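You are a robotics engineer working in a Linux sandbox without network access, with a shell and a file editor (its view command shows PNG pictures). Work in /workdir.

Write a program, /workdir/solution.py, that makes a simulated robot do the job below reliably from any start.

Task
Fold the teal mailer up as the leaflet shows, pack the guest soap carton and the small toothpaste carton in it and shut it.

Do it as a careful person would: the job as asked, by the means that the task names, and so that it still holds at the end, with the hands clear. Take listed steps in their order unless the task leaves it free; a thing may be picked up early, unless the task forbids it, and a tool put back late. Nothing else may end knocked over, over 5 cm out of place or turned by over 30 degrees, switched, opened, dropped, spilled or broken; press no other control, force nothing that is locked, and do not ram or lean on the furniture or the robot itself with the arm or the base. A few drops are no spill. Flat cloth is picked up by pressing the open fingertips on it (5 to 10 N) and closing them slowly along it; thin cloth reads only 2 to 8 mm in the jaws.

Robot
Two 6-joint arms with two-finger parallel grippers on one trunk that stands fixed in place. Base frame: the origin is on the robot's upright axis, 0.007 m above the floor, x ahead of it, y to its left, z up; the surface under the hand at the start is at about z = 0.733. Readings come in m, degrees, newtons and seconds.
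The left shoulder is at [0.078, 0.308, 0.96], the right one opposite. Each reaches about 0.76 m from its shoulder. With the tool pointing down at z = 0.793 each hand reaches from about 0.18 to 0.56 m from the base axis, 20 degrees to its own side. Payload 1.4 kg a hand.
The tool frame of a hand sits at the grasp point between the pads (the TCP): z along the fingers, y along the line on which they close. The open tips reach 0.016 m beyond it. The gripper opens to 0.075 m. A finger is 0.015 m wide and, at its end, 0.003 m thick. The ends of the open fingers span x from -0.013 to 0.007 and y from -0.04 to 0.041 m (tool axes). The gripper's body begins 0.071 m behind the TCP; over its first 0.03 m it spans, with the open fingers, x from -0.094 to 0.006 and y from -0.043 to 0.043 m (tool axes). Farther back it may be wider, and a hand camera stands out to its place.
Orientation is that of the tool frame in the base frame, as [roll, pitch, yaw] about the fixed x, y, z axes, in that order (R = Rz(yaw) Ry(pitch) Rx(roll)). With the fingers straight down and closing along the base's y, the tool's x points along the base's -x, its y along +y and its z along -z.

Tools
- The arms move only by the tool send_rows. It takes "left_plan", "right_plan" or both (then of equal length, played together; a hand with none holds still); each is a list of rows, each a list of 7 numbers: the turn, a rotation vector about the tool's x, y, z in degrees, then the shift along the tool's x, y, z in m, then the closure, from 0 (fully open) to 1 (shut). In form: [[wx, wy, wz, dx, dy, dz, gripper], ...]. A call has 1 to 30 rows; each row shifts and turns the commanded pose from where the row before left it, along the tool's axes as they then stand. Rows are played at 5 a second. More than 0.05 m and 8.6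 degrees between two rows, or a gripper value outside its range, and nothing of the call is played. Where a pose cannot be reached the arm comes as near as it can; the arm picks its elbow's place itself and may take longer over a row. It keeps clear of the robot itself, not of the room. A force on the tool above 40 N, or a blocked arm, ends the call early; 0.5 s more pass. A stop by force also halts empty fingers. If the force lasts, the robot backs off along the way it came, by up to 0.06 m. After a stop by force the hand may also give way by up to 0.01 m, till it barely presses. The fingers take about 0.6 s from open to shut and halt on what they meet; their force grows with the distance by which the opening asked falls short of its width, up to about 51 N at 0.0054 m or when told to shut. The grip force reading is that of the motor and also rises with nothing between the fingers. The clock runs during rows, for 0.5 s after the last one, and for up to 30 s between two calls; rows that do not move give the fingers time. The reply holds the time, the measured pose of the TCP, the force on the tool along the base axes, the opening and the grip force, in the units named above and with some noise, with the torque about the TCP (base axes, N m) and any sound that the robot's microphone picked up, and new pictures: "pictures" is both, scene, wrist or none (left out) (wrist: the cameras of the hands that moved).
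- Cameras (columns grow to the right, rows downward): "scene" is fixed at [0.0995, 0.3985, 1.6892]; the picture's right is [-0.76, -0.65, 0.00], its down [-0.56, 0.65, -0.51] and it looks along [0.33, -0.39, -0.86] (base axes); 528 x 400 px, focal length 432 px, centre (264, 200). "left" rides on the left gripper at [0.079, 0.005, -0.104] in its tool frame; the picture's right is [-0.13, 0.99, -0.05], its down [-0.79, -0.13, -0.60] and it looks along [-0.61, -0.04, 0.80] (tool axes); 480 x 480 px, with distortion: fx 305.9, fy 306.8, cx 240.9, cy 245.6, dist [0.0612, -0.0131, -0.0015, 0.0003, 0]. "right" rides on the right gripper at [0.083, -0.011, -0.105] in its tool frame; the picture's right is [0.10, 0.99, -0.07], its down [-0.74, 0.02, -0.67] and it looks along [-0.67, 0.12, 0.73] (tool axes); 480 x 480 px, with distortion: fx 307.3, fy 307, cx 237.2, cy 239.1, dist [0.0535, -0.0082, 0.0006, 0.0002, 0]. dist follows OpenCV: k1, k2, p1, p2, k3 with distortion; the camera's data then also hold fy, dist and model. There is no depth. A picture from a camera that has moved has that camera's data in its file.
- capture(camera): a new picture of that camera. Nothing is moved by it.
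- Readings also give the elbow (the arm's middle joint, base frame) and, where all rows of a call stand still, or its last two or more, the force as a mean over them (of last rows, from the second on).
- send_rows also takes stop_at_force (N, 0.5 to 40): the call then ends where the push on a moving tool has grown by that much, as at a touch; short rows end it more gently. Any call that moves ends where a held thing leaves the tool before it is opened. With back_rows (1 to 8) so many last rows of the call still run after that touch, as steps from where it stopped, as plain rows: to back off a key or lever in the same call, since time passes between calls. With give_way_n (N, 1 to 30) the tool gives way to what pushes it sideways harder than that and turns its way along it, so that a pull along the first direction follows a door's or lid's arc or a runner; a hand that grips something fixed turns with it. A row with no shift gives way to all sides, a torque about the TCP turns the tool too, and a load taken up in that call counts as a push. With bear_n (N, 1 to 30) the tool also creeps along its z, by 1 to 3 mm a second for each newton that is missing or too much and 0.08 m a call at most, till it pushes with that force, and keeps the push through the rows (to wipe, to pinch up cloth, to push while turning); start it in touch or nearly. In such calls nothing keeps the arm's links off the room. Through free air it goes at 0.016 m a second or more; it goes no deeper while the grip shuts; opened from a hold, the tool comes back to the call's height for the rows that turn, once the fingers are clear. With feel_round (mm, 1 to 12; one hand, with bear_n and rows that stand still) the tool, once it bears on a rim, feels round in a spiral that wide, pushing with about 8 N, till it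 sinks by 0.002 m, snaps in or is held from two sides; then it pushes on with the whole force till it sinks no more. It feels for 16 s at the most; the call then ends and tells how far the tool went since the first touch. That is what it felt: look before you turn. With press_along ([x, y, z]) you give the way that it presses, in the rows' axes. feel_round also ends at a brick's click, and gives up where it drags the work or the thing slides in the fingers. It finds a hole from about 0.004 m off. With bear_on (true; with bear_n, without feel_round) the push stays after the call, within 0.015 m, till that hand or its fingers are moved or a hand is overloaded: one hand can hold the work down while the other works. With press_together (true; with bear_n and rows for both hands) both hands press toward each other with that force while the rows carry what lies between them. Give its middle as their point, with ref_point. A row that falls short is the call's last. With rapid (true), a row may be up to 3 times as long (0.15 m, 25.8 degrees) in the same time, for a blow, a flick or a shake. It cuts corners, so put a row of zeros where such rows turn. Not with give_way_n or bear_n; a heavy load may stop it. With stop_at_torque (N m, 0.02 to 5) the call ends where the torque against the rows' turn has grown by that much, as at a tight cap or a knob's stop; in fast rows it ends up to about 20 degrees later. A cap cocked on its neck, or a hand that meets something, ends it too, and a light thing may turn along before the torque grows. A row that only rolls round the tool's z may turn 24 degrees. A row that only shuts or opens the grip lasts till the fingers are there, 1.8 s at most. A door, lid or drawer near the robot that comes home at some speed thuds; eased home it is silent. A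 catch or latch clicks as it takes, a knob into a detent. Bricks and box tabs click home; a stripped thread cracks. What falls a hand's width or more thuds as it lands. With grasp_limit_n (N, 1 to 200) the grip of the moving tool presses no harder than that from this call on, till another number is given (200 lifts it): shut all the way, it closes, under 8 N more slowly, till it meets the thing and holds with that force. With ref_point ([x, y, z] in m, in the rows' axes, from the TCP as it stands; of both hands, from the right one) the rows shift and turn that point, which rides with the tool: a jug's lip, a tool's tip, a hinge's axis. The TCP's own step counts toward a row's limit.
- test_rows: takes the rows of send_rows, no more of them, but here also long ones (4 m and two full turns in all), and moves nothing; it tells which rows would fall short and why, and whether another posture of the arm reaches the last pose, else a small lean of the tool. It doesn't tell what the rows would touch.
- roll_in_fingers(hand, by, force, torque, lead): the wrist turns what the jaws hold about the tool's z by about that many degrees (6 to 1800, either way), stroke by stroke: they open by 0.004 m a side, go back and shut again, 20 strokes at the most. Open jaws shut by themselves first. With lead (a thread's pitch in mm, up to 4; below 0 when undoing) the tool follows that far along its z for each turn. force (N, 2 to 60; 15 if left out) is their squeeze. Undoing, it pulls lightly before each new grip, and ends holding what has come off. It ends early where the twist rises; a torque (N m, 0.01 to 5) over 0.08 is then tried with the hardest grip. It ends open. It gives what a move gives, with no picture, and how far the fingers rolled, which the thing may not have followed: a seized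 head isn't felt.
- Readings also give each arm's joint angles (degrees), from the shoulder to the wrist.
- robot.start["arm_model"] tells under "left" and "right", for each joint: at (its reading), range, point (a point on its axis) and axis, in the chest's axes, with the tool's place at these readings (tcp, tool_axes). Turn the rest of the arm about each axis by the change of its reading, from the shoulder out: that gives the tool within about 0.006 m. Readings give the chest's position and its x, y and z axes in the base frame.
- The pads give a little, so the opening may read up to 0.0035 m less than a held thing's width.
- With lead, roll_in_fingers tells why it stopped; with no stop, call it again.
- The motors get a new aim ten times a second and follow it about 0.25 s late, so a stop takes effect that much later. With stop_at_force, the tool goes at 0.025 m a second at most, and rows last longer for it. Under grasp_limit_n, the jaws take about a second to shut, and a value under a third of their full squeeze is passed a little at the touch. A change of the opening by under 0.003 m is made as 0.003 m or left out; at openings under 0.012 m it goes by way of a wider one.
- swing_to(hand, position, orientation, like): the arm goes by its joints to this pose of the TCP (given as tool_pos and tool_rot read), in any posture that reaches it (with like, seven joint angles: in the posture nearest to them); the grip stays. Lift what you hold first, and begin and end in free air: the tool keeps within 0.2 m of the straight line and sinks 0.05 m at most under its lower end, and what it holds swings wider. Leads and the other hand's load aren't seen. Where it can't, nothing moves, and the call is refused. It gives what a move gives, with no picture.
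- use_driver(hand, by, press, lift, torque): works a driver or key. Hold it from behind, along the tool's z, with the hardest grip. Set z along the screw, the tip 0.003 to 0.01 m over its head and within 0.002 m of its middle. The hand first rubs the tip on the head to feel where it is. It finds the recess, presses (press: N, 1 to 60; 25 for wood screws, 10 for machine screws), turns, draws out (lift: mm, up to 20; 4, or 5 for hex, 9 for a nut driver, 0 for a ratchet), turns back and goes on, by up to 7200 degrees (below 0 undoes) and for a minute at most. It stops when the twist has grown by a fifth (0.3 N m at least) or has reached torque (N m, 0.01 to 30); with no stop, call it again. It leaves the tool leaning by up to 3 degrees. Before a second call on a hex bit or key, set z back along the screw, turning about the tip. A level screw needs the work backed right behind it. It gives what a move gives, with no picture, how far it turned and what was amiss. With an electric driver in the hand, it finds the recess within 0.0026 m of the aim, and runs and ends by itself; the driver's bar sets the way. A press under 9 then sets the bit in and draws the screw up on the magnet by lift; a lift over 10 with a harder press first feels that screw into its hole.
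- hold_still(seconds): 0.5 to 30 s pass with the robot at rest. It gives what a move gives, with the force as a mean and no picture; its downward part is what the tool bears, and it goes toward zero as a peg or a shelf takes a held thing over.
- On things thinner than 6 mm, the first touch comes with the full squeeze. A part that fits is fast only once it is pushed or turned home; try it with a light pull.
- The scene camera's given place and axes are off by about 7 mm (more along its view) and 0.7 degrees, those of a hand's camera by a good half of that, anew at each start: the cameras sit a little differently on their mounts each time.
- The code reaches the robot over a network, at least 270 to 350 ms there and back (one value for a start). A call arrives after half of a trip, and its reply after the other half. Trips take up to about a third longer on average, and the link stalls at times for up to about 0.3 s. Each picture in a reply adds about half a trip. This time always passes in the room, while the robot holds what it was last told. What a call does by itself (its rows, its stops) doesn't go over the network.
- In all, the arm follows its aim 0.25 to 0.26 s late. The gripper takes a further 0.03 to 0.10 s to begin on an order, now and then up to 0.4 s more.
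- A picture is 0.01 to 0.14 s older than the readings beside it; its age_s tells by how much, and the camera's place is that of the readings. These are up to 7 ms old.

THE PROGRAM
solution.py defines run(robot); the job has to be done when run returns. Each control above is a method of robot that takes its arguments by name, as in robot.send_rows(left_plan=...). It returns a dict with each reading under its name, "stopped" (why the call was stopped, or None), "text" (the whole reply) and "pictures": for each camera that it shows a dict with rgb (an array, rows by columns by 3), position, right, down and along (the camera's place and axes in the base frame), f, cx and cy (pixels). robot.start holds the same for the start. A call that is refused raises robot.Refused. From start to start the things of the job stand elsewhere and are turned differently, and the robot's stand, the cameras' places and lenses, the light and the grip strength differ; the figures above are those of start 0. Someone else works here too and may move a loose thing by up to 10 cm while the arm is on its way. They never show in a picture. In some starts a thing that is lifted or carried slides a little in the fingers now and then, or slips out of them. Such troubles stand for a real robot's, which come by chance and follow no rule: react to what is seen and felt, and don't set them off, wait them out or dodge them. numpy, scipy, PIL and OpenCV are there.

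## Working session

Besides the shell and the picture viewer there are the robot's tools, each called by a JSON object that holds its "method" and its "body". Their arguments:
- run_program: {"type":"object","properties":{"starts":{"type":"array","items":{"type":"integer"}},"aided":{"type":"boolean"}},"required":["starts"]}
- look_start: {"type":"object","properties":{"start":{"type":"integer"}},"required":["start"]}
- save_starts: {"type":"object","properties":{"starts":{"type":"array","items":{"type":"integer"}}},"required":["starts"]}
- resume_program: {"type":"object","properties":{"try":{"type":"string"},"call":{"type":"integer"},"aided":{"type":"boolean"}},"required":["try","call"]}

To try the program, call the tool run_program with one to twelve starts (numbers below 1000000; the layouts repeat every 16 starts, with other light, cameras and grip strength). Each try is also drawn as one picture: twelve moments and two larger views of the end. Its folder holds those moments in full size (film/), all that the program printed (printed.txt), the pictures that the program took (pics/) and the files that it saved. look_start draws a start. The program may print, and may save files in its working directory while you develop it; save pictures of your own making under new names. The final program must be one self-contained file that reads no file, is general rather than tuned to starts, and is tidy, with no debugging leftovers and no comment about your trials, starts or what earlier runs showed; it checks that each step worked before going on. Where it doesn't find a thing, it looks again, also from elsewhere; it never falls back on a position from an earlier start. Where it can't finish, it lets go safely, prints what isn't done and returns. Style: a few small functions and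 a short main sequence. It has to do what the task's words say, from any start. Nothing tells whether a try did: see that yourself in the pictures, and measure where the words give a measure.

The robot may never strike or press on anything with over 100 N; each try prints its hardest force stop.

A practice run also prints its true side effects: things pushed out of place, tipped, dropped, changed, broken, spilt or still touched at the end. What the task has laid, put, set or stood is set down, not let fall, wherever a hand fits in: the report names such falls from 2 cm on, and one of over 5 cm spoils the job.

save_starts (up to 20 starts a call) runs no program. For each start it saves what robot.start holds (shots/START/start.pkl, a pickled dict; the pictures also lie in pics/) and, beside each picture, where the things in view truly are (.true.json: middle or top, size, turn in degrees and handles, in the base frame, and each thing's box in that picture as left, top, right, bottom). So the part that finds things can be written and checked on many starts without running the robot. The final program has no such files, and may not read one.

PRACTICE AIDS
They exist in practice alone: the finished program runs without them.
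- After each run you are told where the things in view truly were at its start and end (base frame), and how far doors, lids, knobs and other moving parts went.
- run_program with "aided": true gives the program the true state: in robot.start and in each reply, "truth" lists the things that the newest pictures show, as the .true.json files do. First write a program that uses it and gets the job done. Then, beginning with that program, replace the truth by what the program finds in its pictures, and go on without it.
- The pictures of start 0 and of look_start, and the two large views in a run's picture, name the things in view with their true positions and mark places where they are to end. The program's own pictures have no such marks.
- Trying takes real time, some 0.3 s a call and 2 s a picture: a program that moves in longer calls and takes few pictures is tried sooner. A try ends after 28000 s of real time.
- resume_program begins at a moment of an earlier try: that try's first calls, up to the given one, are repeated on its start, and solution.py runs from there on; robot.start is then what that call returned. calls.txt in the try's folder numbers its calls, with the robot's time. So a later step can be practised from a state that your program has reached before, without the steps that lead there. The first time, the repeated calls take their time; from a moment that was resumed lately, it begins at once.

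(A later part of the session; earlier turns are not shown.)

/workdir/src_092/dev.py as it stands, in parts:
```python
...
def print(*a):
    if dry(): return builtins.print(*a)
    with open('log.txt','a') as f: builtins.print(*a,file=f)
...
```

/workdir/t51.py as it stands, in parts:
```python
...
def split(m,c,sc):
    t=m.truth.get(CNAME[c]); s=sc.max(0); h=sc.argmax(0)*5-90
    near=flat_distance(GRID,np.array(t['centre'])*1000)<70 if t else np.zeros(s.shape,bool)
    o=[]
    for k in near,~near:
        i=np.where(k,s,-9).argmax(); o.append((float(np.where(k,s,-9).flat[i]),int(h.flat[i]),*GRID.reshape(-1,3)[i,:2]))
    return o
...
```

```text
truly, at the end (base frame, m): teal mailer middle [0.421, -0.006, 0.748], turned -90.0 degrees; teal mailer left wall top middle [0.422, 0.084, 0.811], turned to 93.8 degrees (shut 90.0, open 0.0); teal mailer left outer wall middle [0.422, 0.088, 0.78], turned to 89.6 degrees (shut 90.0, open 0.0); teal mailer right outer wall middle [0.421, -0.1, 0.78], turned to 89.6 degrees (shut 90.0, open 0.0); teal mailer front wall middle [0.364, -0.006, 0.779], turned to 89.3 degrees (shut 90.0, open 0.0)
truly, parts that move: teal mailer left inner wall turns from 90 (shut) to 0 (open) degrees: 0 at the start, 0 to 110.7 on the way, 85.5 at the end; teal mailer right inner wall turns from 90 (shut) to 0 (open) degrees: 0 at the start, 0 to 103.5 on the way, 95 at the end; teal mailer left wall top turns from 90 (shut) to 0 (open) degrees: 0 at the start, -3.2 to 99.5 on the way, 93.8 at the end; teal mailer right wall top turns from 90 (shut) to 0 (open) degrees: 0 at the start, 0 to 99.4 on the way, 84.3 at the end; teal mailer left outer wall turns from 90 (shut) to 0 (open) degrees: -0 at the start, -0 to 90.4 on the way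, 89.6 at the end; teal mailer right front ear turns from 90 (shut) to 0 (open) degrees: -0 at the start, -30.4 to 163 on the way, 89.5 at the end; teal mailer right outer wall turns from 90 (shut) to 0 (open) degrees: -0 at the start, -0 to 90.4 on the way, 89.6 at the end; teal mailer left back ear turns from 90 (shut) to 0 (open) degrees: 0 at the start, -16.5 to 157.2 on the way, 89.5 at the end
The mailer is folded, packed and shut.

start 1004: the program ran to its end; ended at 766 s after 378 calls; force stops 0; side effects: none; picture: runs/092_start1004/film.png
truly, at the start (base frame, m): teal mailer middle [0.437, -0.099, 0.737], turned -102.0 degrees; guest soap carton middle [0.53, 0.239, 0.745], turned 87.0 degrees; teal mailer inside top [0.441, -0.099, 0.738], turned -102.0 degrees; small toothpaste carton middle [0.558, -0.36, 0.745], turned -51.0 degrees; teal mailer left front ear middle [0.376, 0.032, 0.737], turned to -0.0 degrees (shut 90.0, open 0.0); teal mailer left wall top middle [0.47, 0.058, 0.737], turned to 0.0 degrees (shut 90.0, open 0.0); teal mailer left outer wall middle [0.462, 0.024, 0.737], turned to -0.0 degrees (shut 90.0, open 0.0); teal mailer left inner wall middle [0.477, 0.091, 0.737], turned to 0.0 degrees (shut 90.0, open 0.0); teal mailer front wall middle [0.351, -0.08, 0.737], turned to 0.0 degrees (shut 90.0, open 0.0); teal mailer left back ear middle [0.545, -0.004, 0.737], turned to 0.0 degrees (shut 90.0, open 0.0); teal mailer back wall middle [0.523, -0.117, 0.737], turned to -0.0 degrees (shut 90.0, open 0.0); teal mailer right front ear middle [0.328, -0.193, 0.737], turned to -0.0 degrees (shut 90.0, open 0.0); teal mailer right inner wall middle [0.397, -0.289, 0.737], turned to 0.0 degrees (shut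 90.0, open 0.0); teal mailer right outer wall middle [0.411, -0.221, 0.737], turned to -0.0 degrees (shut 90.0, open 0.0); teal mailer left lid wing middle [0.629, -0.032, 0.737], turned to 0.0 degrees (shut 90.0, open 0.0); teal mailer right wall top middle [0.404, -0.255, 0.737], turned to 0.0 degrees (shut 90.0, open 0.0)
truly, at the end (base frame, m): teal mailer middle [0.434, -0.011, 0.737], turned -91.0 degrees; guest soap carton middle [0.458, -0.012, 0.748], turned -91.0 degrees; small toothpaste carton middle [0.412, -0.202, 0.745], turned 89.0 degrees; teal mailer right wall top middle [0.432, -0.101, 0.8], turned to 83.6 degrees (shut 90.0, open 0.0); teal mailer right lid wing middle [0.49, -0.118, 0.855], turned to -0.9 degrees (shut 90.0, open 0.0); teal mailer right outer wall middle [0.432, -0.105, 0.769], turned to 89.6 degrees (shut 90.0, open 0.0); teal mailer right inner wall middle [0.432, -0.098, 0.77], turned to 95.7 degrees (shut 90.0, open 0.0); teal mailer right back ear middle [0.464, -0.102, 0.767], turned to 89.5 degrees (shut 90.0, open 0.0); teal mailer left lid wing middle [0.495, 0.093, 0.855], turned to -0.5 degrees (shut 90.0, open 0.0); teal mailer left wall top middle [0.436, 0.079, 0.801], turned to 80.5 degrees (shut 90.0, open 0.0); teal mailer front wall middle [0.377, -0.01, 0.768], turned to 89.2 degrees (shut 90.0, open 0.0); teal mailer left front ear middle [0.404, 0.08, 0.767], turned to 89.5 degrees (shut 90.0, open 0.0); teal mailer lid middle [0.492, -0.013, 0.855], turned to -0.4 degrees (shut 90.0, open 0.0); teal mailer left outer wall middle [0.436, 0.082, 0.769], turned to 89.6 degrees (shut 90.0, open 0.0); teal mailer left inner wall middle [0.436, 0.075, 0.77], turned to 98.8 degrees (shut 90.0, open 0.0); teal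 mailer back wall middle [0.491, -0.013, 0.769], turned to 89.2 degrees (shut 90.0, open 0.0)
truly, parts that move: teal mailer left front ear turns from 90 (shut) to 0 (open) degrees: -0 at the start, -18.5 to 163.7 on the way, 89.5 at the end; teal mailer left wall top turns from 90 (shut) to 0 (open) degrees: 0 at the start, 0 to 98.8 on the way, 80.5 at the end; teal mailer left outer wall turns from 90 (shut) to 0 (open) degrees: -0 at the start, -0 to 90.4 on the way, 89.6 at the end; teal mailer left inner wall turns from 90 (shut) to 0 (open) degrees: 0 at the start, 0 to 107.8 on the way, 98.8 at the end; teal mailer front wall turns from 90 (shut) to 0 (open) degrees: 0 at the start, 0 to 144.6 on the way, 89.2 at the end; teal mailer left back ear turns from 90 (shut) to 0 (open) degrees: 0 at the start, -11.7 to 154 on the way, 89.5 at the end; teal mailer back wall turns from 90 (shut) to 0 (open) degrees: -0 at the start, -0 to 141.7 on the way, 89.2 at the end; teal mailer right front ear turns from 90 (shut) to 0 (open) degrees: -0 at the start, -18.5 to 162.4 on the way, 89.5 at the end
Stopped, as the mailer is not to be seen as it should be. Not done: pack the toothpaste; fold the flap and the wings; shut the lid

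start 1005: the program ran to its end; ended at 896 s after 426 calls; force stops 0; side effects: none; picture: runs/092_start1005/film.png
truly, at the start (base frame, m): teal mailer middle [0.405, -0.054, 0.738], turned -95.0 degrees; guest soap carton middle [0.573, 0.145, 0.746], turned 154.0 degrees; teal mailer inside top [0.409, -0.055, 0.74], turned -95.0 degrees; small toothpaste carton middle [0.376, -0.484, 0.746], turned -82.0 degrees; teal mailer right inner wall middle [0.387, -0.248, 0.738], turned to 0.0 degrees (shut 90.0, open 0.0); teal mailer right front ear middle [0.308, -0.161, 0.738], turned to -0.0 degrees (shut 90.0, open 0.0); teal mailer right wall top middle [0.39, -0.214, 0.738], turned to 0.0 degrees (shut 90.0, open 0.0); teal mailer right outer wall middle [0.393, -0.179, 0.738], turned to -0.0 degrees (shut 90.0, open 0.0); teal mailer right back ear middle [0.48, -0.177, 0.738], turned to 0.0 degrees (shut 90.0, open 0.0); teal mailer front wall middle [0.317, -0.046, 0.738], turned to 0.0 degrees (shut 90.0, open 0.0); teal mailer back wall middle [0.493, -0.063, 0.738], turned to -0.0 degrees (shut 90.0, open 0.0); teal mailer right lid wing middle [0.569, -0.175, 0.738], turned to 0.0 degrees (shut 90.0, open 0.0); teal mailer left front ear middle [0.329, 0.068, 0.738], turned to -0.0 degrees (shut 90.0, open 0.0); teal mailer lid middle [0.579, -0.071, 0.738], turned to -0.0 degrees (shut 90.0, open 0.0); teal mailer left inner wall middle [0.423, 0.139, 0.738], turned to 0.0 degrees (shut 90.0, open 0.0); teal mailer left outer wall middle [0.416, 0.07, 0.738], turned to -0.0 degrees (shut 90.0, open 0.0)
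truly, at the end (base frame, m): teal mailer middle [0.412, -0.003, 0.738], turned -89.0 degrees; teal mailer right wall top middle [0.413, -0.094, 0.802], turned to 82.6 degrees (shut 90.0, open 0.0); teal mailer left wall top middle [0.411, 0.087, 0.802], turned to 87.2 degrees (shut 90.0, open 0.0); teal mailer right outer wall middle [0.413, -0.097, 0.77], turned to 89.6 degrees (shut 90.0, open 0.0); teal mailer left outer wall middle [0.411, 0.09, 0.77], turned to 89.6 degrees (shut 90.0, open 0.0); teal mailer right lid wing middle [0.414, -0.08, 0.777], turned to 103.2 degrees (shut 90.0, open 0.0); teal mailer lid middle [0.413, -0.003, 0.799], turned to 91.3 degrees (shut 90.0, open 0.0); teal mailer front wall middle [0.355, -0.004, 0.77], turned to 89.3 degrees (shut 90.0, open 0.0)
truly, parts that move: teal mailer right inner wall turns from 90 (shut) to 0 (open) degrees: 0 at the start, 0 to 107.3 on the way, 96.7 at the end; teal mailer right front ear turns from 90 (shut) to 0 (open) degrees: -0 at the start, -25.1 to 164.7 on the way, 89.5 at the end; teal mailer right wall top turns from 90 (shut) to 0 (open) degrees: 0 at the start, 0 to 98.4 on the way, 82.6 at the end; teal mailer right outer wall turns from 90 (shut) to 0 (open) degrees: -0 at the start, -0 to 90.4 on the way, 89.6 at the end; teal mailer right back ear turns from 90 (shut) to 0 (open) degrees: 0 at the start, -15.4 to 152.4 on the way, 89.5 at the end; teal mailer front wall turns from 90 (shut) to 0 (open) degrees: 0 at the start, 0 to 147 on the way, 89.3 at the end; teal mailer back wall turns from 90 (shut) to 0 (open) degrees: -0 at the start, -0 to 143.4 on the way, 91.1 at the end; teal mailer right lid wing turns from 90 (shut) to 0 (open) degrees: 0 at the start, -0.7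 to 172 on the way, 103.2 at the end
The mailer is folded, packed and shut.

start 1006: the program ran to its end; ended at 1010 s after 489 calls; force stops 0; side effects: none; picture: runs/092_start1006/film.png
truly, at the start (base frame, m): teal mailer middle [0.328, -0.065, 0.746], turned -102.0 degrees; guest soap carton middle [0.439, 0.204, 0.754], turned -42.0 degrees; teal mailer inside top [0.332, -0.066, 0.748], turned -102.0 degrees; small toothpaste carton middle [0.293, -0.365, 0.754], turned 135.0 degrees; teal mailer left front ear middle [0.267, 0.066, 0.746], turned to -0.0 degrees (shut 90.0, open 0.0); teal mailer right wall top middle [0.295, -0.221, 0.746], turned to 0.0 degrees (shut 90.0, open 0.0); teal mailer right inner wall middle [0.287, -0.255, 0.746], turned to 0.0 degrees (shut 90.0, open 0.0); teal mailer right outer wall middle [0.302, -0.187, 0.746], turned to -0.0 degrees (shut 90.0, open 0.0); teal mailer right back ear middle [0.389, -0.195, 0.746], turned to 0.0 degrees (shut 90.0, open 0.0); teal mailer left outer wall middle [0.354, 0.058, 0.746], turned to -0.0 degrees (shut 90.0, open 0.0); teal mailer front wall middle [0.242, -0.047, 0.746], turned to 0.0 degrees (shut 90.0, open 0.0); teal mailer left wall top middle [0.361, 0.092, 0.746], turned to 0.0 degrees (shut 90.0, open 0.0); teal mailer right front ear middle [0.219, -0.159, 0.746], turned to -0.0 degrees (shut 90.0, open 0.0); teal mailer left inner wall middle [0.368, 0.125, 0.746], turned to 0.0 degrees (shut 90.0, open 0.0); teal mailer right lid wing middle [0.477, -0.204, 0.746], turned to 0.0 degrees (shut 90.0, open 0.0); teal mailer left back ear middle [0.436, 0.03, 0.746], turned to 0.0 degrees (shut 90.0, open 0.0)
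truly, at the end (base frame, m): teal mailer middle [0.429, 0.007, 0.746], turned -90.0 degrees; teal mailer left wall top middle [0.43, 0.098, 0.809], turned to 87.7 degrees (shut 90.0, open 0.0); teal mailer right wall top middle [0.429, -0.083, 0.81], turned to 83.2 degrees (shut 90.0, open 0.0); teal mailer left outer wall middle [0.43, 0.101, 0.778], turned to 89.6 degrees (shut 90.0, open 0.0); teal mailer right outer wall middle [0.428, -0.086, 0.778], turned to 89.6 degrees (shut 90.0, open 0.0); teal mailer right inner wall middle [0.429, -0.079, 0.779], turned to 96.1 degrees (shut 90.0, open 0.0); teal mailer lid middle [0.43, 0.007, 0.807], turned to 91.3 degrees (shut 90.0, open 0.0); teal mailer front wall middle [0.372, 0.008, 0.777], turned to 89.2 degrees (shut 90.0, open 0.0)
truly, parts that move: teal mailer left front ear turns from 90 (shut) to 0 (open) degrees: -0 at the start, -27.8 to 163.4 on the way, 89.5 at the end; teal mailer right wall top turns from 90 (shut) to 0 (open) degrees: 0 at the start, 0 to 99.4 on the way, 83.2 at the end; teal mailer right inner wall turns from 90 (shut) to 0 (open) degrees: 0 at the start, 0 to 107.7 on the way, 96.1 at the end; teal mailer right outer wall turns from 90 (shut) to 0 (open) degrees: -0 at the start, -0 to 90.4 on the way, 89.6 at the end; teal mailer right back ear turns from 90 (shut) to 0 (open) degrees: 0 at the start, -17.3 to 156.3 on the way, 89.5 at the end; teal mailer left outer wall turns from 90 (shut) to 0 (open) degrees: -0 at the start, -0 to 90.4 on the way, 89.6 at the end; teal mailer front wall turns from 90 (shut) to 0 (open) degrees: 0 at the start, 0 to 148.3 on the way, 89.2 at the end; teal mailer left wall top turns from 90 (shut) to 0 (open) degrees: 0 at the start,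 0 to 99.5 on the way, 87.7 at the end
The mailer is folded, packed and shut.

start 1007: the program ran to its end; ended at 976 s after 444 calls; force stops 0; side effects: none; picture: runs/092_start1007/film.png
truly, at the start (base frame, m): teal mailer middle [0.446, -0.034, 0.746], turned -134.0 degrees; guest soap carton middle [0.571, 0.29, 0.753], turned 164.0 degrees; teal mailer inside top [0.449, -0.037, 0.747], turned -134.0 degrees; small toothpaste carton middle [0.436, -0.338, 0.754], turned 107.0 degrees; teal mailer right inner wall middle [0.311, -0.173, 0.746], turned to 0.0 degrees (shut 90.0, open 0.0); teal mailer right wall top middle [0.334, -0.149, 0.746], turned to 0.0 degrees (shut 90.0, open 0.0); teal mailer right outer wall middle [0.359, -0.124, 0.746], turned to -0.0 degrees (shut 90.0, open 0.0); teal mailer right front ear middle [0.304, -0.056, 0.746], turned to -0.0 degrees (shut 90.0, open 0.0); teal mailer right back ear middle [0.428, -0.177, 0.746], turned to 0.0 degrees (shut 90.0, open 0.0); teal mailer front wall middle [0.383, 0.027, 0.746], turned to 0.0 degrees (shut 90.0, open 0.0); teal mailer right lid wing middle [0.498, -0.231, 0.746], turned to 0.0 degrees (shut 90.0, open 0.0); teal mailer back wall middle [0.509, -0.095, 0.746], turned to -0.0 degrees (shut 90.0, open 0.0); teal mailer lid middle [0.571, -0.155, 0.746], turned to -0.0 degrees (shut 90.0, open 0.0); teal mailer left front ear middle [0.464, 0.109, 0.746], turned to -0.0 degrees (shut 90.0, open 0.0); teal mailer left outer wall middle [0.533, 0.056, 0.746], turned to -0.0 degrees (shut 90.0, open 0.0); teal mailer left back ear middle [0.588, -0.012, 0.746], turned to 0.0 degrees (shut 90.0, open 0.0)
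truly, at the end (base frame, m): teal mailer middle [0.438, 0.006, 0.746], turned -92.0 degrees; teal mailer left wall top middle [0.442, 0.096, 0.809], turned to 86.6 degrees (shut 90.0, open 0.0); teal mailer right wall top middle [0.435, -0.084, 0.809], turned to 82.3 degrees (shut 90.0, open 0.0); teal mailer left outer wall middle [0.442, 0.1, 0.778], turned to 89.6 degrees (shut 90.0, open 0.0); teal mailer right outer wall middle [0.434, -0.087, 0.778], turned to 89.6 degrees (shut 90.0, open 0.0); teal mailer right inner wall middle [0.435, -0.08, 0.779], turned to 97.0 degrees (shut 90.0, open 0.0); teal mailer left lid wing middle [0.442, 0.083, 0.784], turned to 103.1 degrees (shut 90.0, open 0.0); teal mailer front wall middle [0.381, 0.008, 0.777], turned to 89.3 degrees (shut 90.0, open 0.0); teal mailer lid middle [0.439, 0.006, 0.807], turned to 91.3 degrees (shut 90.0, open 0.0)
truly, parts that move: teal mailer right inner wall turns from 90 (shut) to 0 (open) degrees: 0 at the start, 0 to 110 on the way, 97 at the end; teal mailer right wall top turns from 90 (shut) to 0 (open) degrees: 0 at the start, 0 to 98.4 on the way, 82.3 at the end; teal mailer right outer wall turns from 90 (shut) to 0 (open) degrees: -0 at the start, -0 to 90.4 on the way, 89.6 at the end; teal mailer right front ear turns from 90 (shut) to 0 (open) degrees: -0 at the start, -27.3 to 164 on the way, 89.5 at the end; teal mailer right back ear turns from 90 (shut) to 0 (open) degrees: 0 at the start, -16.8 to 155.5 on the way, 89.5 at the end; teal mailer front wall turns from 90 (shut) to 0 (open) degrees: 0 at the start, 0 to 147.7 on the way, 89.3 at the end; teal mailer right lid wing turns from 90 (shut) to 0 (open) degrees: 0 at the start, -0.1 to 172 on the way, 103.2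 at the end; teal mailer back wall turns from 90 (shut) to 0 (open) degrees: -0 at the start, -0 to 143.8 on the way, 91.1 at the end
The mailer is folded, packed and shut.

start 1008: the program ran to its end; ended at 970 s after 454 calls; force stops 0; side effects: none; picture: runs/092_start1008/film.png
truly, at the start (base frame, m): teal mailer middle [0.444, -0.121, 0.735], turned -132.0 degrees; guest soap carton middle [0.484, 0.201, 0.742], turned -151.0 degrees; teal mailer inside top [0.447, -0.124, 0.736], turned -132.0 degrees; small toothpaste carton middle [0.358, -0.4, 0.743], turned -116.0 degrees; teal mailer right wall top middle [0.338, -0.241, 0.735], turned to 0.0 degrees (shut 90.0, open 0.0); teal mailer right outer wall middle [0.362, -0.214, 0.735], turned to -0.0 degrees (shut 90.0, open 0.0); teal mailer right inner wall middle [0.316, -0.266, 0.735], turned to 0.0 degrees (shut 90.0, open 0.0); teal mailer right front ear middle [0.303, -0.149, 0.735], turned to -0.0 degrees (shut 90.0, open 0.0); teal mailer right back ear middle [0.433, -0.264, 0.735], turned to 0.0 degrees (shut 90.0, open 0.0); teal mailer front wall middle [0.379, -0.063, 0.735], turned to 0.0 degrees (shut 90.0, open 0.0); teal mailer back wall middle [0.51, -0.179, 0.735], turned to -0.0 degrees (shut 90.0, open 0.0); teal mailer right lid wing middle [0.506, -0.316, 0.735], turned to 0.0 degrees (shut 90.0, open 0.0); teal mailer lid middle [0.575, -0.237, 0.735], turned to -0.0 degrees (shut 90.0, open 0.0); teal mailer left front ear middle [0.456, 0.023, 0.735], turned to -0.0 degrees (shut 90.0, open 0.0); teal mailer left outer wall middle [0.527, -0.027, 0.735], turned to -0.0 degrees (shut 90.0, open 0.0); teal mailer left back ear middle [0.586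, -0.092, 0.735], turned to 0.0 degrees (shut 90.0, open 0.0)
truly, at the end (base frame, m): teal mailer middle [0.427, 0.006, 0.735], turned -87.0 degrees; teal mailer right wall top middle [0.432, -0.084, 0.798], turned to 84.1 degrees (shut 90.0, open 0.0); teal mailer left wall top middle [0.422, 0.096, 0.798], turned to 89.1 degrees (shut 90.0, open 0.0); teal mailer right outer wall middle [0.433, -0.087, 0.767], turned to 89.6 degrees (shut 90.0, open 0.0); teal mailer right inner wall middle [0.432, -0.08, 0.768], turned to 95.2 degrees (shut 90.0, open 0.0); teal mailer right lid wing middle [0.433, -0.071, 0.773], turned to 103.2 degrees (shut 90.0, open 0.0); teal mailer left outer wall middle [0.421, 0.099, 0.767], turned to 89.6 degrees (shut 90.0, open 0.0); teal mailer left lid wing middle [0.423, 0.083, 0.773], turned to 103.2 degrees (shut 90.0, open 0.0); teal mailer lid middle [0.427, 0.006, 0.796], turned to 91.3 degrees (shut 90.0, open 0.0); teal mailer front wall middle [0.37, 0.003, 0.766], turned to 89.3 degrees (shut 90.0, open 0.0); teal mailer back wall middle [0.483, 0.009, 0.767], turned to 91.1 degrees (shut 90.0, open 0.0)
truly, parts that move: teal mailer right wall top turns from 90 (shut) to 0 (open) degrees: 0 at the start, 0 to 99.3 on the way, 84.1 at the end; teal mailer right outer wall turns from 90 (shut) to 0 (open) degrees: -0 at the start, -0 to 90.4 on the way, 89.6 at the end; teal mailer right inner wall turns from 90 (shut) to 0 (open) degrees: 0 at the start, 0 to 106.8 on the way, 95.2 at the end; teal mailer right front ear turns from 90 (shut) to 0 (open) degrees: -0 at the start, -19.7 to 160.9 on the way, 89.5 at the end; teal mailer right back ear turns from 90 (shut) to 0 (open) degrees: 0 at the start, -5.1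 to 150.7 on the way, 89.5 at the end; teal mailer front wall turns from 90 (shut) to 0 (open) degrees: 0 at the start, 0 to 145 on the way, 89.3 at the end; teal mailer back wall turns from 90 (shut) to 0 (open) degrees: -0 at the start, -0 to 144.1 on the way, 91.1 at the end; teal mailer right lid wing turns from 90 (shut) to 0 (open) degrees: 0 at the start, -1 to 172 on the way, 103.2 at the end
The mailer is folded, packed and shut.

start 1009: the program ran to its end; ended at 958 s after 437 calls; force stops 0; side effects: none; picture: runs/092_start1009/film.png
truly, at the start (base frame, m): teal mailer middle [0.503, 0.091, 0.741], turned -8.0 degrees; guest soap carton middle [0.384, 0.393, 0.75], turned 153.0 degrees; teal mailer inside top [0.504, 0.095, 0.743], turned -8.0 degrees; small toothpaste carton middle [0.527, -0.141, 0.751], turned 20.0 degrees; teal mailer left back ear middle [0.402, 0.194, 0.741], turned to 0.0 degrees (shut 90.0, open 0.0); teal mailer left wall top middle [0.345, 0.115, 0.741], turned to 0.0 degrees (shut 90.0, open 0.0); teal mailer left inner wall middle [0.311, 0.12, 0.741], turned to 0.0 degrees (shut 90.0, open 0.0); teal mailer left outer wall middle [0.38, 0.11, 0.741], turned to -0.0 degrees (shut 90.0, open 0.0); teal mailer left lid wing middle [0.425, 0.28, 0.741], turned to 0.0 degrees (shut 90.0, open 0.0); teal mailer back wall middle [0.516, 0.178, 0.741], turned to -0.0 degrees (shut 90.0, open 0.0); teal mailer left front ear middle [0.377, 0.022, 0.741], turned to -0.0 degrees (shut 90.0, open 0.0); teal mailer lid middle [0.529, 0.264, 0.741], turned to -0.0 degrees (shut 90.0, open 0.0); teal mailer tuck flap middle [0.541, 0.346, 0.741], turned to -0.0 degrees (shut 90.0, open 0.0); teal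 mailer front wall middle [0.49, 0.004, 0.741], turned to 0.0 degrees (shut 90.0, open 0.0); teal mailer right back ear middle [0.63, 0.16, 0.741], turned to 0.0 degrees (shut 90.0, open 0.0); teal mailer right lid wing middle [0.633, 0.249, 0.741], turned to 0.0 degrees (shut 90.0, open 0.0)
truly, at the end (base frame, m): teal mailer left wall top middle [0.442, 0.095, 0.805], turned to 88.4 degrees (shut 90.0, open 0.0); teal mailer right wall top middle [0.445, -0.086, 0.805], turned to 82.4 degrees (shut 90.0, open 0.0); teal mailer left outer wall middle [0.442, 0.098, 0.773], turned to 89.6 degrees (shut 90.0, open 0.0); teal mailer right outer wall middle [0.445, -0.089, 0.773], turned to 89.6 degrees (shut 90.0, open 0.0); teal mailer right inner wall middle [0.444, -0.082, 0.774], turned to 96.9 degrees (shut 90.0, open 0.0); teal mailer lid middle [0.444, 0.005, 0.802], turned to 91.4 degrees (shut 90.0, open 0.0); teal mailer front wall middle [0.387, 0.004, 0.773], turned to 89.3 degrees (shut 90.0, open 0.0)
truly, parts that move: teal mailer left back ear turns from 90 (shut) to 0 (open) degrees: 0 at the start, -14.1 to 156.7 on the way, 89.5 at the end; teal mailer left wall top turns from 90 (shut) to 0 (open) degrees: 0 at the start, 0 to 99.3 on the way, 88.4 at the end; teal mailer left inner wall turns from 90 (shut) to 0 (open) degrees: 0 at the start, 0 to 110.5 on the way, 91 at the end; teal mailer left outer wall turns from 90 (shut) to 0 (open) degrees: -0 at the start, -0 to 90.4 on the way, 89.6 at the end; teal mailer left lid wing turns from 90 (shut) to 0 (open) degrees: 0 at the start, -1.3 to 172 on the way, 103.2 at the end; teal mailer back wall turns from 90 (shut) to 0 (open) degrees: -0 at the start, -0 to 142.9 on the way, 91.1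 at the end; teal mailer left front ear turns from 90 (shut) to 0 (open) degrees: -0 at the start, -25.4 to 162.3 on the way, 89.5 at the end; teal mailer lid turns from 90 (shut) to 0 (open) degrees: -0 at the start, -1.8 to 91.4 on the way, 91.4 at the end
The mailer is folded, packed and shut.

start 1010: the program ran to its end; ended at 943 s after 458 calls; force stops 0; side effects: none; picture: runs/092_start1010/film.png
truly, at the start (base frame, m): teal mailer middle [0.47, -0.225, 0.75], turned -137.0 degrees; guest soap carton middle [0.525, 0.029, 0.758], turned 96.0 degrees; teal mailer inside top [0.473, -0.228, 0.751], turned -137.0 degrees; small toothpaste carton middle [0.374, -0.641, 0.759], turned -125.0 degrees; teal mailer right front ear middle [0.327, -0.241, 0.75], turned to -0.0 degrees (shut 90.0, open 0.0); teal mailer right inner wall middle [0.329, -0.358, 0.75], turned to 0.0 degrees (shut 90.0, open 0.0); teal mailer right wall top middle [0.354, -0.334, 0.75], turned to 0.0 degrees (shut 90.0, open 0.0); teal mailer right outer wall middle [0.379, -0.311, 0.75], turned to -0.0 degrees (shut 90.0, open 0.0); teal mailer front wall middle [0.41, -0.161, 0.75], turned to 0.0 degrees (shut 90.0, open 0.0); teal mailer right back ear middle [0.446, -0.367, 0.75], turned to 0.0 degrees (shut 90.0, open 0.0); teal mailer back wall middle [0.531, -0.289, 0.75], turned to -0.0 degrees (shut 90.0, open 0.0); teal mailer right lid wing middle [0.514, -0.424, 0.75], turned to 0.0 degrees (shut 90.0, open 0.0); teal mailer left front ear middle [0.494, -0.083, 0.75], turned to -0.0 degrees (shut 90.0, open 0.0); teal mailer lid middle [0.59, -0.351, 0.75], turned to -0.0 degrees (shut 90.0, open 0.0); teal mailer left outer wall middle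 [0.561, -0.139, 0.75], turned to -0.0 degrees (shut 90.0, open 0.0); teal mailer left back ear middle [0.613, -0.209, 0.75], turned to 0.0 degrees (shut 90.0, open 0.0)
truly, at the end (base frame, m): teal mailer left wall top middle [0.418, 0.1, 0.813], turned to 86.3 degrees (shut 90.0, open 0.0); teal mailer right wall top middle [0.437, -0.079, 0.813], turned to 83.0 degrees (shut 90.0, open 0.0); teal mailer left outer wall middle [0.418, 0.103, 0.781], turned to 89.6 degrees (shut 90.0, open 0.0); teal mailer right inner wall middle [0.437, -0.076, 0.783], turned to 96.3 degrees (shut 90.0, open 0.0); teal mailer left lid wing middle [0.42, 0.087, 0.788], turned to 103.1 degrees (shut 90.0, open 0.0); teal mailer front wall middle [0.371, 0.004, 0.781], turned to 89.3 degrees (shut 90.0, open 0.0); teal mailer lid middle [0.428, 0.01, 0.81], turned to 91.3 degrees (shut 90.0, open 0.0)
truly, parts that move: teal mailer right front ear turns from 90 (shut) to 0 (open) degrees: -0 at the start, -27.3 to 164.8 on the way, 89.5 at the end; teal mailer right inner wall turns from 90 (shut) to 0 (open) degrees: 0 at the start, 0 to 110.1 on the way, 96.3 at the end; teal mailer right wall top turns from 90 (shut) to 0 (open) degrees: 0 at the start, 0 to 98.1 on the way, 83 at the end; teal mailer right outer wall turns from 90 (shut) to 0 (open) degrees: -0 at the start, -0 to 90.4 on the way, 89.6 at the end; teal mailer front wall turns from 90 (shut) to 0 (open) degrees: 0 at the start, 0 to 147.7 on the way, 89.3 at the end; teal mailer right back ear turns from 90 (shut) to 0 (open) degrees: 0 at the start, -18.3 to 153.4 on the way, 89.5 at the end; teal mailer back wall turns from 90 (shut) to 0 (open) degrees: -0 at the start, -0 to 144.4 on the way, 91.1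 at the end; teal mailer right lid wing turns from 90 (shut) to 0 (open) degrees: 0 at the start, -1 to 172 on the way, 103.2 at the end
The mailer is folded, packed and shut.

start 1011: the program ran to its end; ended at 954 s after 445 calls; force stops 0; side effects: none; picture: runs/092_start1011/film.png
truly, at the start (base frame, m): teal mailer middle [0.33, 0.089, 0.741], turned -35.0 degrees; guest soap carton middle [0.34, 0.378, 0.749], turned 134.0 degrees; teal mailer inside top [0.332, 0.092, 0.742], turned -35.0 degrees; small toothpaste carton middle [0.429, -0.298, 0.749], turned -176.0 degrees; teal mailer left back ear middle [0.285, 0.225, 0.741], turned to 0.0 degrees (shut 90.0, open 0.0); teal mailer left lid wing middle [0.343, 0.292, 0.741], turned to 0.0 degrees (shut 90.0, open 0.0); teal mailer back wall middle [0.38, 0.161, 0.741], turned to -0.0 degrees (shut 90.0, open 0.0); teal mailer lid middle [0.429, 0.232, 0.741], turned to -0.0 degrees (shut 90.0, open 0.0); teal mailer left outer wall middle [0.227, 0.16, 0.741], turned to -0.0 degrees (shut 90.0, open 0.0); teal mailer left wall top middle [0.199, 0.18, 0.741], turned to 0.0 degrees (shut 90.0, open 0.0); teal mailer left inner wall middle [0.171, 0.199, 0.741], turned to 0.0 degrees (shut 90.0, open 0.0); teal mailer tuck flap middle [0.477, 0.3, 0.741], turned to -0.0 degrees (shut 90.0, open 0.0); teal mailer left front ear middle [0.186, 0.083, 0.741], turned to -0.0 degrees (shut 90.0, open 0.0); teal mailer right lid wing middle [0.516, 0.172, 0.741], turned to 0.0 degrees (shut 90.0, open 0.0); teal mailer right back ear middle [0.474, 0.094, 0.741], turned to 0.0 degrees (shut 90.0, open 0.0); teal mailer front wall middle [0.28, 0.017, 0.741], turned to 0.0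 degrees (shut 90.0, open 0.0)
truly, at the end (base frame, m): teal mailer middle [0.453, 0.003, 0.741], turned -93.0 degrees; teal mailer left wall top middle [0.459, 0.093, 0.804], turned to 84.3 degrees (shut 90.0, open 0.0); teal mailer right wall top middle [0.448, -0.087, 0.804], turned to 83.0 degrees (shut 90.0, open 0.0); teal mailer left outer wall middle [0.459, 0.097, 0.773], turned to 89.6 degrees (shut 90.0, open 0.0); teal mailer left inner wall middle [0.458, 0.09, 0.774], turned to 95.0 degrees (shut 90.0, open 0.0); teal mailer right outer wall middle [0.448, -0.09, 0.773], turned to 89.6 degrees (shut 90.0, open 0.0); teal mailer front wall middle [0.397, 0.006, 0.772], turned to 89.3 degrees (shut 90.0, open 0.0); teal mailer lid middle [0.454, 0.003, 0.802], turned to 91.3 degrees (shut 90.0, open 0.0)
truly, parts that move: teal mailer left back ear turns from 90 (shut) to 0 (open) degrees: 0 at the start, -17.6 to 156.9 on the way, 89.5 at the end; teal mailer left lid wing turns from 90 (shut) to 0 (open) degrees: 0 at the start, -1.1 to 172 on the way, 103.1 at the end; teal mailer back wall turns from 90 (shut) to 0 (open) degrees: -0 at the start, -0.1 to 144.1 on the way, 91.1 at the end; teal mailer lid turns from 90 (shut) to 0 (open) degrees: -0 at the start, -4.4 to 91.3 on the way, 91.3 at the end; teal mailer left outer wall turns from 90 (shut) to 0 (open) degrees: -0 at the start, -0 to 90.4 on the way, 89.6 at the end; teal mailer left wall top turns from 90 (shut) to 0 (open) degrees: 0 at the start, 0 to 98.6 on the way, 84.3 at the end; teal mailer left inner wall turns from 90 (shut) to 0 (open) degrees: 0 at the start, 0 to 107.2 on the way, 95 at the end; teal mailer tuck flap turns from 90 (shut) to 0 (open) degrees: -0 at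 the start, -0.4 to 133.2 on the way, 88.3 at the end
The mailer is folded, packed and shut.
```

```bash
cd /workdir; cp -r src src_092t; cp solution.py solution_092.py; tail -32 runs/092_start1004/calls.txt | cut -c1-150; ls runs/092_start1004/pics | tail -24
```

```text
347 706.4 s send_rows
348 708.3 s send_rows
349 708.6 s capture
350 709.2 s capture
351 710.1 s capture
352 712.6 s send_rows
353 718.3 s send_rows
354 719.4 s send_rows
355 723.6 s send_rows
356 724.0 s capture
357 727.6 s send_rows
358 732.9 s send_rows
359 737.6 s send_rows
360 743.3 s send_rows
361 747.4 s send_rows
362 747.8 s capture
363 748.3 s capture
364 748.8 s capture
365 749.9 s capture
366 750.4 s capture
367 751.0 s capture
368 752.0 s capture
369 752.7 s capture
370 753.4 s capture
371 754.1 s capture
372 754.6 s capture
373 755.1 s capture
374 757.7 s send_rows
375 759.8 s send_rows
376 762.3 s send_rows
377 764.1 s send_rows
378 766.2 s send_rows
398_scene.json
398_scene.png
399_left.json
399_left.png
400_right.json
400_right.png
401_scene.json
401_scene.png
402_left.json
402_left.png
403_right.json
403_right.png
404_scene.json
404_scene.png
405_left.json
405_left.png
406_right.json
406_right.png
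407_scene.json
407_scene.png
408_left.json
408_left.png
409_right.json
409_right.png
```

View /workdir/runs/092_start1004/film.png

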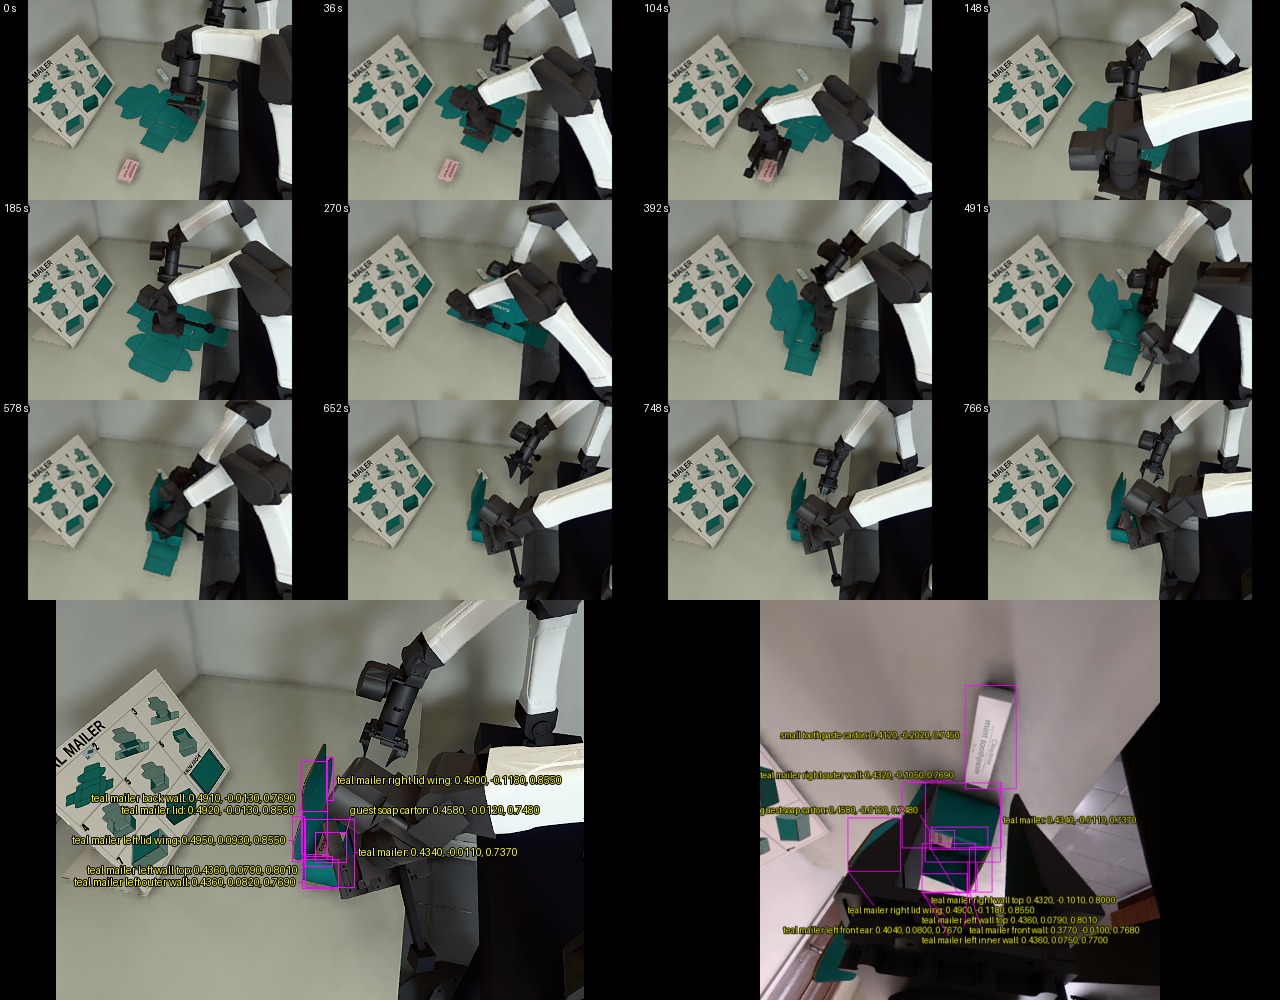

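```bash
cd /workdir && cat runs/092_start1004/pics/399_left.json | head -50 | tr -d '\n '; echo; python3 - <<'EOF'
import cv2,numpy as np
ims=[]
for n in '398_scene','399_left','400_right':
    im=cv2.imread(f'/workdir/runs/092_start1004/pics/{n}.png')
    b,g,r=cv2.split(cv2.GaussianBlur(np.float32(im),(0,0),.7)); teal=(g-r)>.3*g+4
    m=im.copy(); m[teal]=(0,255,255)
    ims.append(np.vstack([cv2.resize(x,(480,480)) for x in (im,m)]))
cv2.imwrite('/workdir/v/a.png',np.hstack(ims))
EOF
```

```text
{"position":[0.3152,0.3013,0.9054],"right":[0.8645,0.4983,0.0663],"down":[0.0672,-0.2454,0.967],"along":[0.4982,-0.8316,-0.2456],"f":288.8,"cx":241.0,"cy":229.9,"fy":288.4,"dist":[0.0286,0.0061,-0.0006,0.0006,0],"model":"radial","age_s":0.039}
```

View /workdir/v/a.png

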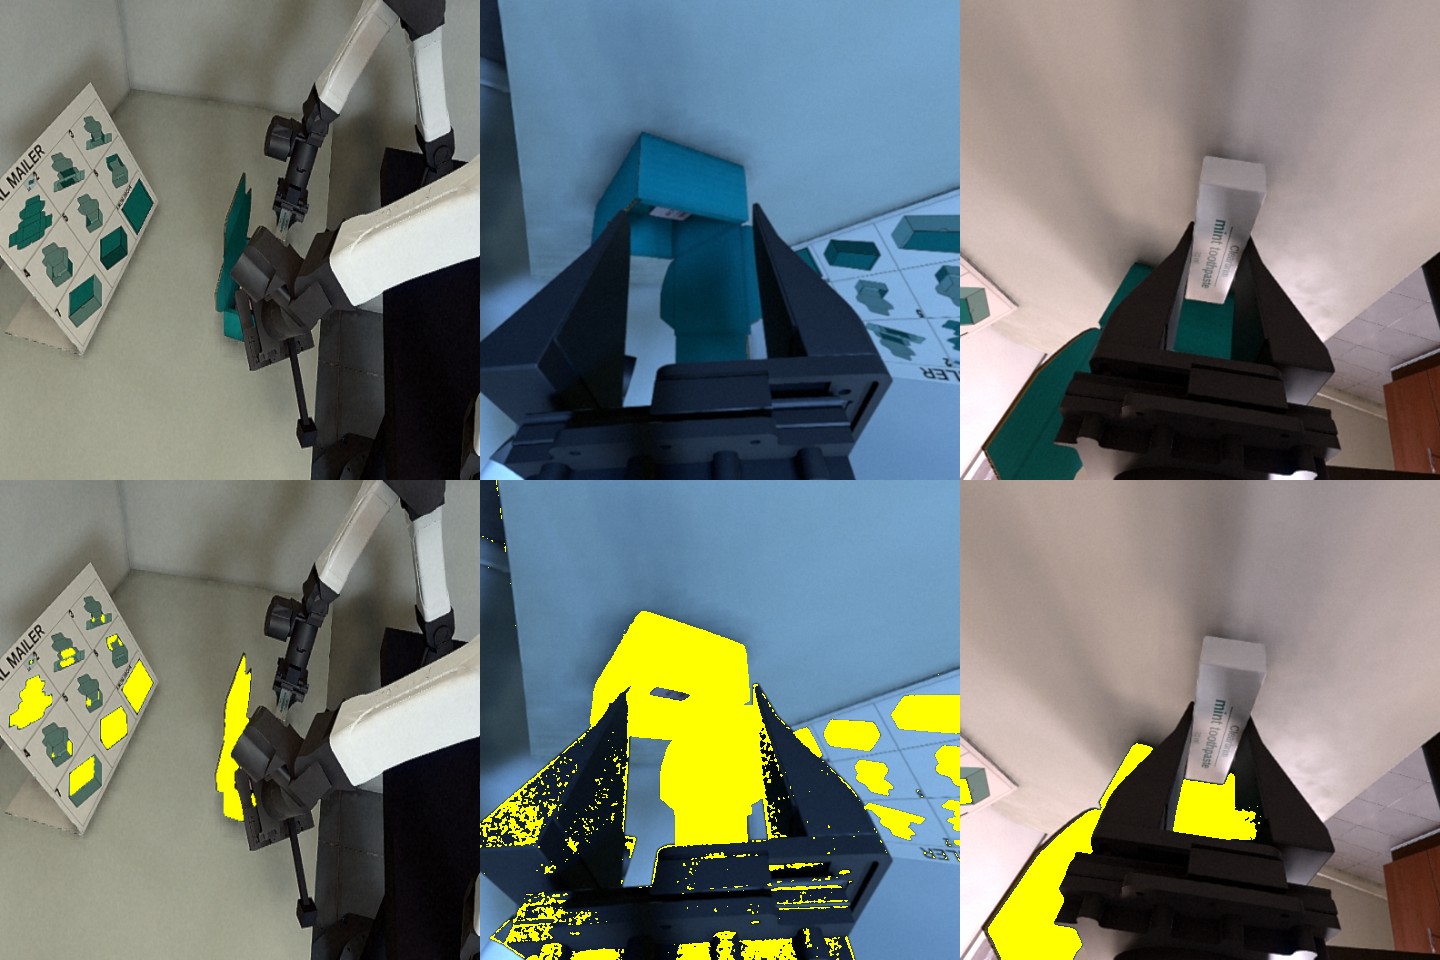

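```bash
cd /workdir && cat > cast.py <<'EOF'
import cv2,numpy as np,glob,sys
rows=[]
for d in sorted(glob.glob('runs/092_start*')+glob.glob('runs/091_start*')+glob.glob('runs/089_start*')):
    o=[]
    for c in 'scene','left','right':
        fs=sorted(glob.glob(f'{d}/pics/*_{c}.png'))
        R=[]
        for f in fs[::max(1,len(fs)//8)]:
            b,g,r=cv2.split(np.float32(cv2.imread(f)[::4,::4])); k=(r>.45*g)&(g>60)
            R.append([np.median(r[k]/g[k]),np.median(b[k]/g[k]),np.median(g[k])])
        R=np.array(R); o.append('%s r %.2f..%.2f b %.2f g %3.0f'%(c[0],R[:,0].min(),R[:,0].max(),np.median(R[:,1]),np.median(R[:,2])))
    print(d[5:].ljust(14),' | '.join(o))
EOF
python3 cast.py; ls runs | wc -l; du -sh runs; ls t*.py | tr '\n' ' '; grep -n "look.*pkl" t*.py | head
```

```text
089_start64    s r 1.05..1.06 b 0.93 g 144 | l r 1.17..1.23 b 0.93 g 153 | r r 1.16..1.18 b 0.99 g 148
089_start65    s r 1.06..1.06 b 0.97 g 163 | l r 1.00..1.09 b 0.92 g 150 | r r 1.07..1.12 b 0.87 g 140
089_start66    s r 1.03..1.04 b 0.97 g 157 | l r 0.99..1.01 b 0.91 g 136 | r r 1.05..1.06 b 0.89 g 198
089_start67    s r 1.02..1.02 b 0.91 g 160 | l r 1.05..1.07 b 0.93 g 151 | r r 1.01..1.02 b 0.92 g 144
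089_start68    s r 1.06..1.07 b 0.93 g 172 | l r 1.01..1.04 b 0.85 g 203 | r r 1.00..1.01 b 0.93 g 190
089_start69    s r 1.08..1.08 b 0.97 g 156 | l r 1.03..1.04 b 0.92 g 152 | r r 1.04..1.05 b 0.95 g 157
089_start70    s r 1.08..1.08 b 0.94 g 162 | l r 1.02..1.03 b 0.99 g 182 | r r 1.04..1.07 b 1.01 g 160
089_start71    s r 1.16..1.16 b 0.94 g 156 | l r 1.03..1.05 b 0.90 g 160 | r r 1.05..1.08 b 0.92 g 184
089_start72    s r 0.93..0.93 b 0.93 g 160 | l r 1.06..1.06 b 0.96 g 164 | r r 1.05..1.07 b 1.01 g 149
089_start73    s r 1.09..1.10 b 0.85 g 164 | l r 0.97..1.01 b 0.87 g 166 | r r 1.00..1.03 b 0.89 g 161
091_start74    s r 1.08..1.08 b 0.90 g 127 | l r 1.07..1.10 b 0.81 g 150 | r r 1.16..1.17 b 0.83 g 141
091_start75    s r 1.12..1.12 b 1.01 g 113 | l r 0.97..0.98 b 0.93 g 166 | r r 0.99..1.00 b 1.03 g 148
091_start76    s r 1.14..1.15 b 0.99 g 174 | l r 0.98..1.01 b 0.92 g 182 | r r 0.95..1.06 b 0.97 g 190
091_start77    s r 1.05..1.06 b 0.91 g 170 | l r 1.03..1.07 b 0.99 g 143 | r r 1.12..1.18 b 0.96 g 138
091_start78    s r 1.01..1.02 b 0.89 g 179 | l r 1.01..1.03 b 1.01 g 179 | r r 1.04..1.08 b 1.03 g 146
091_start79    s r 1.02..1.03 b 0.89 g 165 | l r 1.06..1.09 b 1.02 g 118 | r r 1.10..1.23 b 1.01 g 146
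091_start82    s r 1.07..1.07 b 0.96 g 148 | l r 0.99..1.02 b 1.08 g 139 | r r 0.95..1.03 b 0.99 g 140
091_start84    s r 1.12..1.12 b 0.93 g 151 | l r 1.01..1.03 b 0.85 g 167 | r r 1.07..1.08 b 0.92 g 150
091_start90    s r 1.14..1.15 b 0.90 g 154 | l r 1.00..1.10 b 0.90 g 224 | r r 1.03..1.06 b 0.91 g 186
091_start91    s r 1.14..1.15 b 0.97 g 160 | l r 1.12..1.13 b 0.97 g 189 | r r 1.15..1.16 b 0.91 g 167
091_start94    s r 1.01..1.01 b 1.00 g 190 | l r 1.00..1.07 b 0.96 g 227 | r r 1.19..1.20 b 0.96 g 143
091_start95    s r 1.03..1.04 b 0.91 g 185 | l r 1.11..1.16 b 0.95 g 150 | r r 1.11..1.15 b 0.87 g 145
092_start1000  s r 1.01..1.02 b 0.94 g 123 | l r 1.11..1.15 b 0.99 g 153 | r r 0.98..1.00 b 0.91 g 135
092_start1001  s r 1.15..1.15 b 0.93 g 155 | l r 1.15..1.16 b 0.82 g 190 | r r 1.15..1.16 b 0.87 g 161
092_start1002  s r 1.09..1.09 b 0.87 g 156 | l r 1.04..1.06 b 0.87 g 138 | r r 1.11..1.13 b 0.85 g 111
092_start1003  s r 1.03..1.04 b 0.89 g 150 | l r 0.96..0.98 b 1.04 g 200 | r r 1.03..1.05 b 1.01 g 177
092_start1004  s r 0.99..0.99 b 0.91 g 145 | l r 0.71..0.72 b 1.25 g 146 | r r 1.03..1.11 b 0.98 g 166
092_start1005  s r 1.00..1.00 b 0.93 g 150 | l r 1.03..1.13 b 0.92 g 126 | r r 1.10..1.16 b 0.90 g 109
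092_start1006  s r 1.06..1.06 b 0.91 g 144 | l r 1.10..1.11 b 0.86 g 189 | r r 1.00..1.01 b 0.90 g 182
092_start1007  s r 1.07..1.07 b 0.88 g 158 | l r 1.07..1.15 b 0.95 g 163 | r r 1.00..1.04 b 0.85 g 156
092_start1008  s r 0.86..0.87 b 0.96 g 137 | l r 1.03..1.04 b 1.05 g 148 | r r 1.08..1.09 b 1.04 g 120
092_start1009  s r 1.07..1.08 b 0.95 g 118 | l r 0.48..1.17 b 1.01 g 127 | r r 1.06..1.12 b 0.94 g 122
092_start1010  s r 1.08..1.09 b 0.90 g 157 | l r 1.09..1.21 b 0.95 g 155 | r r 1.00..1.19 b 0.92 g 182
092_start1011  s r 0.91..0.91 b 0.93 g 131 | l r 1.02..1.03 b 1.02 g 191 | r r 1.10..1.12 b 0.96 g 176
185
9.8G	runs
t1.py t10.py t11.py t12.py t13.py t14.py t15.py t2.py t20.py t21.py t22.py t23.py t24.py t25.py t26.py t27.py t3.py t4.py t40.py t41.py t42.py t43.py t44.py t45.py t46.py t47.py t48.py t49.py t5.py t50.py t51.py t52.py t53.py t54.py t6.py t7.py t7b.py t8.py t9.py tidy1.py t25.py:11:        if not os.path.exists(f'{d}/look{n:04d}.pkl'): continue
```

{"method": "save_starts", "body": {"starts": [200,201,202,203,204,205,206,207,208,209,210,211,212,213,214,215,216,217,218,219]}}

```text
shots/200: start.pkl, pics/000_scene.true.json, pics/000_right.true.json, pics/000_left.true.json
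shots/201: start.pkl, pics/000_scene.true.json, pics/000_right.true.json, pics/000_left.true.json
shots/202: start.pkl, pics/000_scene.true.json, pics/000_right.true.json, pics/000_left.true.json
shots/203: start.pkl, pics/000_scene.true.json, pics/000_right.true.json, pics/000_left.true.json
shots/204: start.pkl, pics/000_scene.true.json, pics/000_right.true.json, pics/000_left.true.json
shots/205: start.pkl, pics/000_scene.true.json, pics/000_right.true.json, pics/000_left.true.json
shots/206: start.pkl, pics/000_scene.true.json, pics/000_right.true.json, pics/000_left.true.json
shots/207: start.pkl, pics/000_scene.true.json, pics/000_right.true.json, pics/000_left.true.json
shots/208: start.pkl, pics/000_scene.true.json, pics/000_right.true.json, pics/000_left.true.json
shots/209: start.pkl, pics/000_scene.true.json, pics/000_right.true.json, pics/000_left.true.json
shots/210: start.pkl, pics/000_scene.true.json, pics/000_right.true.json, pics/000_left.true.json
shots/211: start.pkl, pics/000_scene.true.json, pics/000_right.true.json, pics/000_left.true.json
shots/212: start.pkl, pics/000_scene.true.json, pics/000_right.true.json, pics/000_left.true.json
shots/213: start.pkl, pics/000_scene.true.json, pics/000_right.true.json, pics/000_left.true.json
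shots/214: start.pkl, pics/000_scene.true.json, pics/000_right.true.json, pics/000_left.true.json
shots/215: start.pkl, pics/000_scene.true.json, pics/000_right.true.json, pics/000_left.true.json
shots/216: start.pkl, pics/000_scene.true.json, pics/000_right.true.json, pics/000_left.true.json
shots/217: start.pkl, pics/000_scene.true.json, pics/000_right.true.json, pics/000_left.true.json
shots/218: start.pkl, pics/000_scene.true.json, pics/000_right.true.json, pics/000_left.true.json
shots/219: start.pkl, pics/000_scene.true.json, pics/000_right.true.json, pics/000_left.true.json
```

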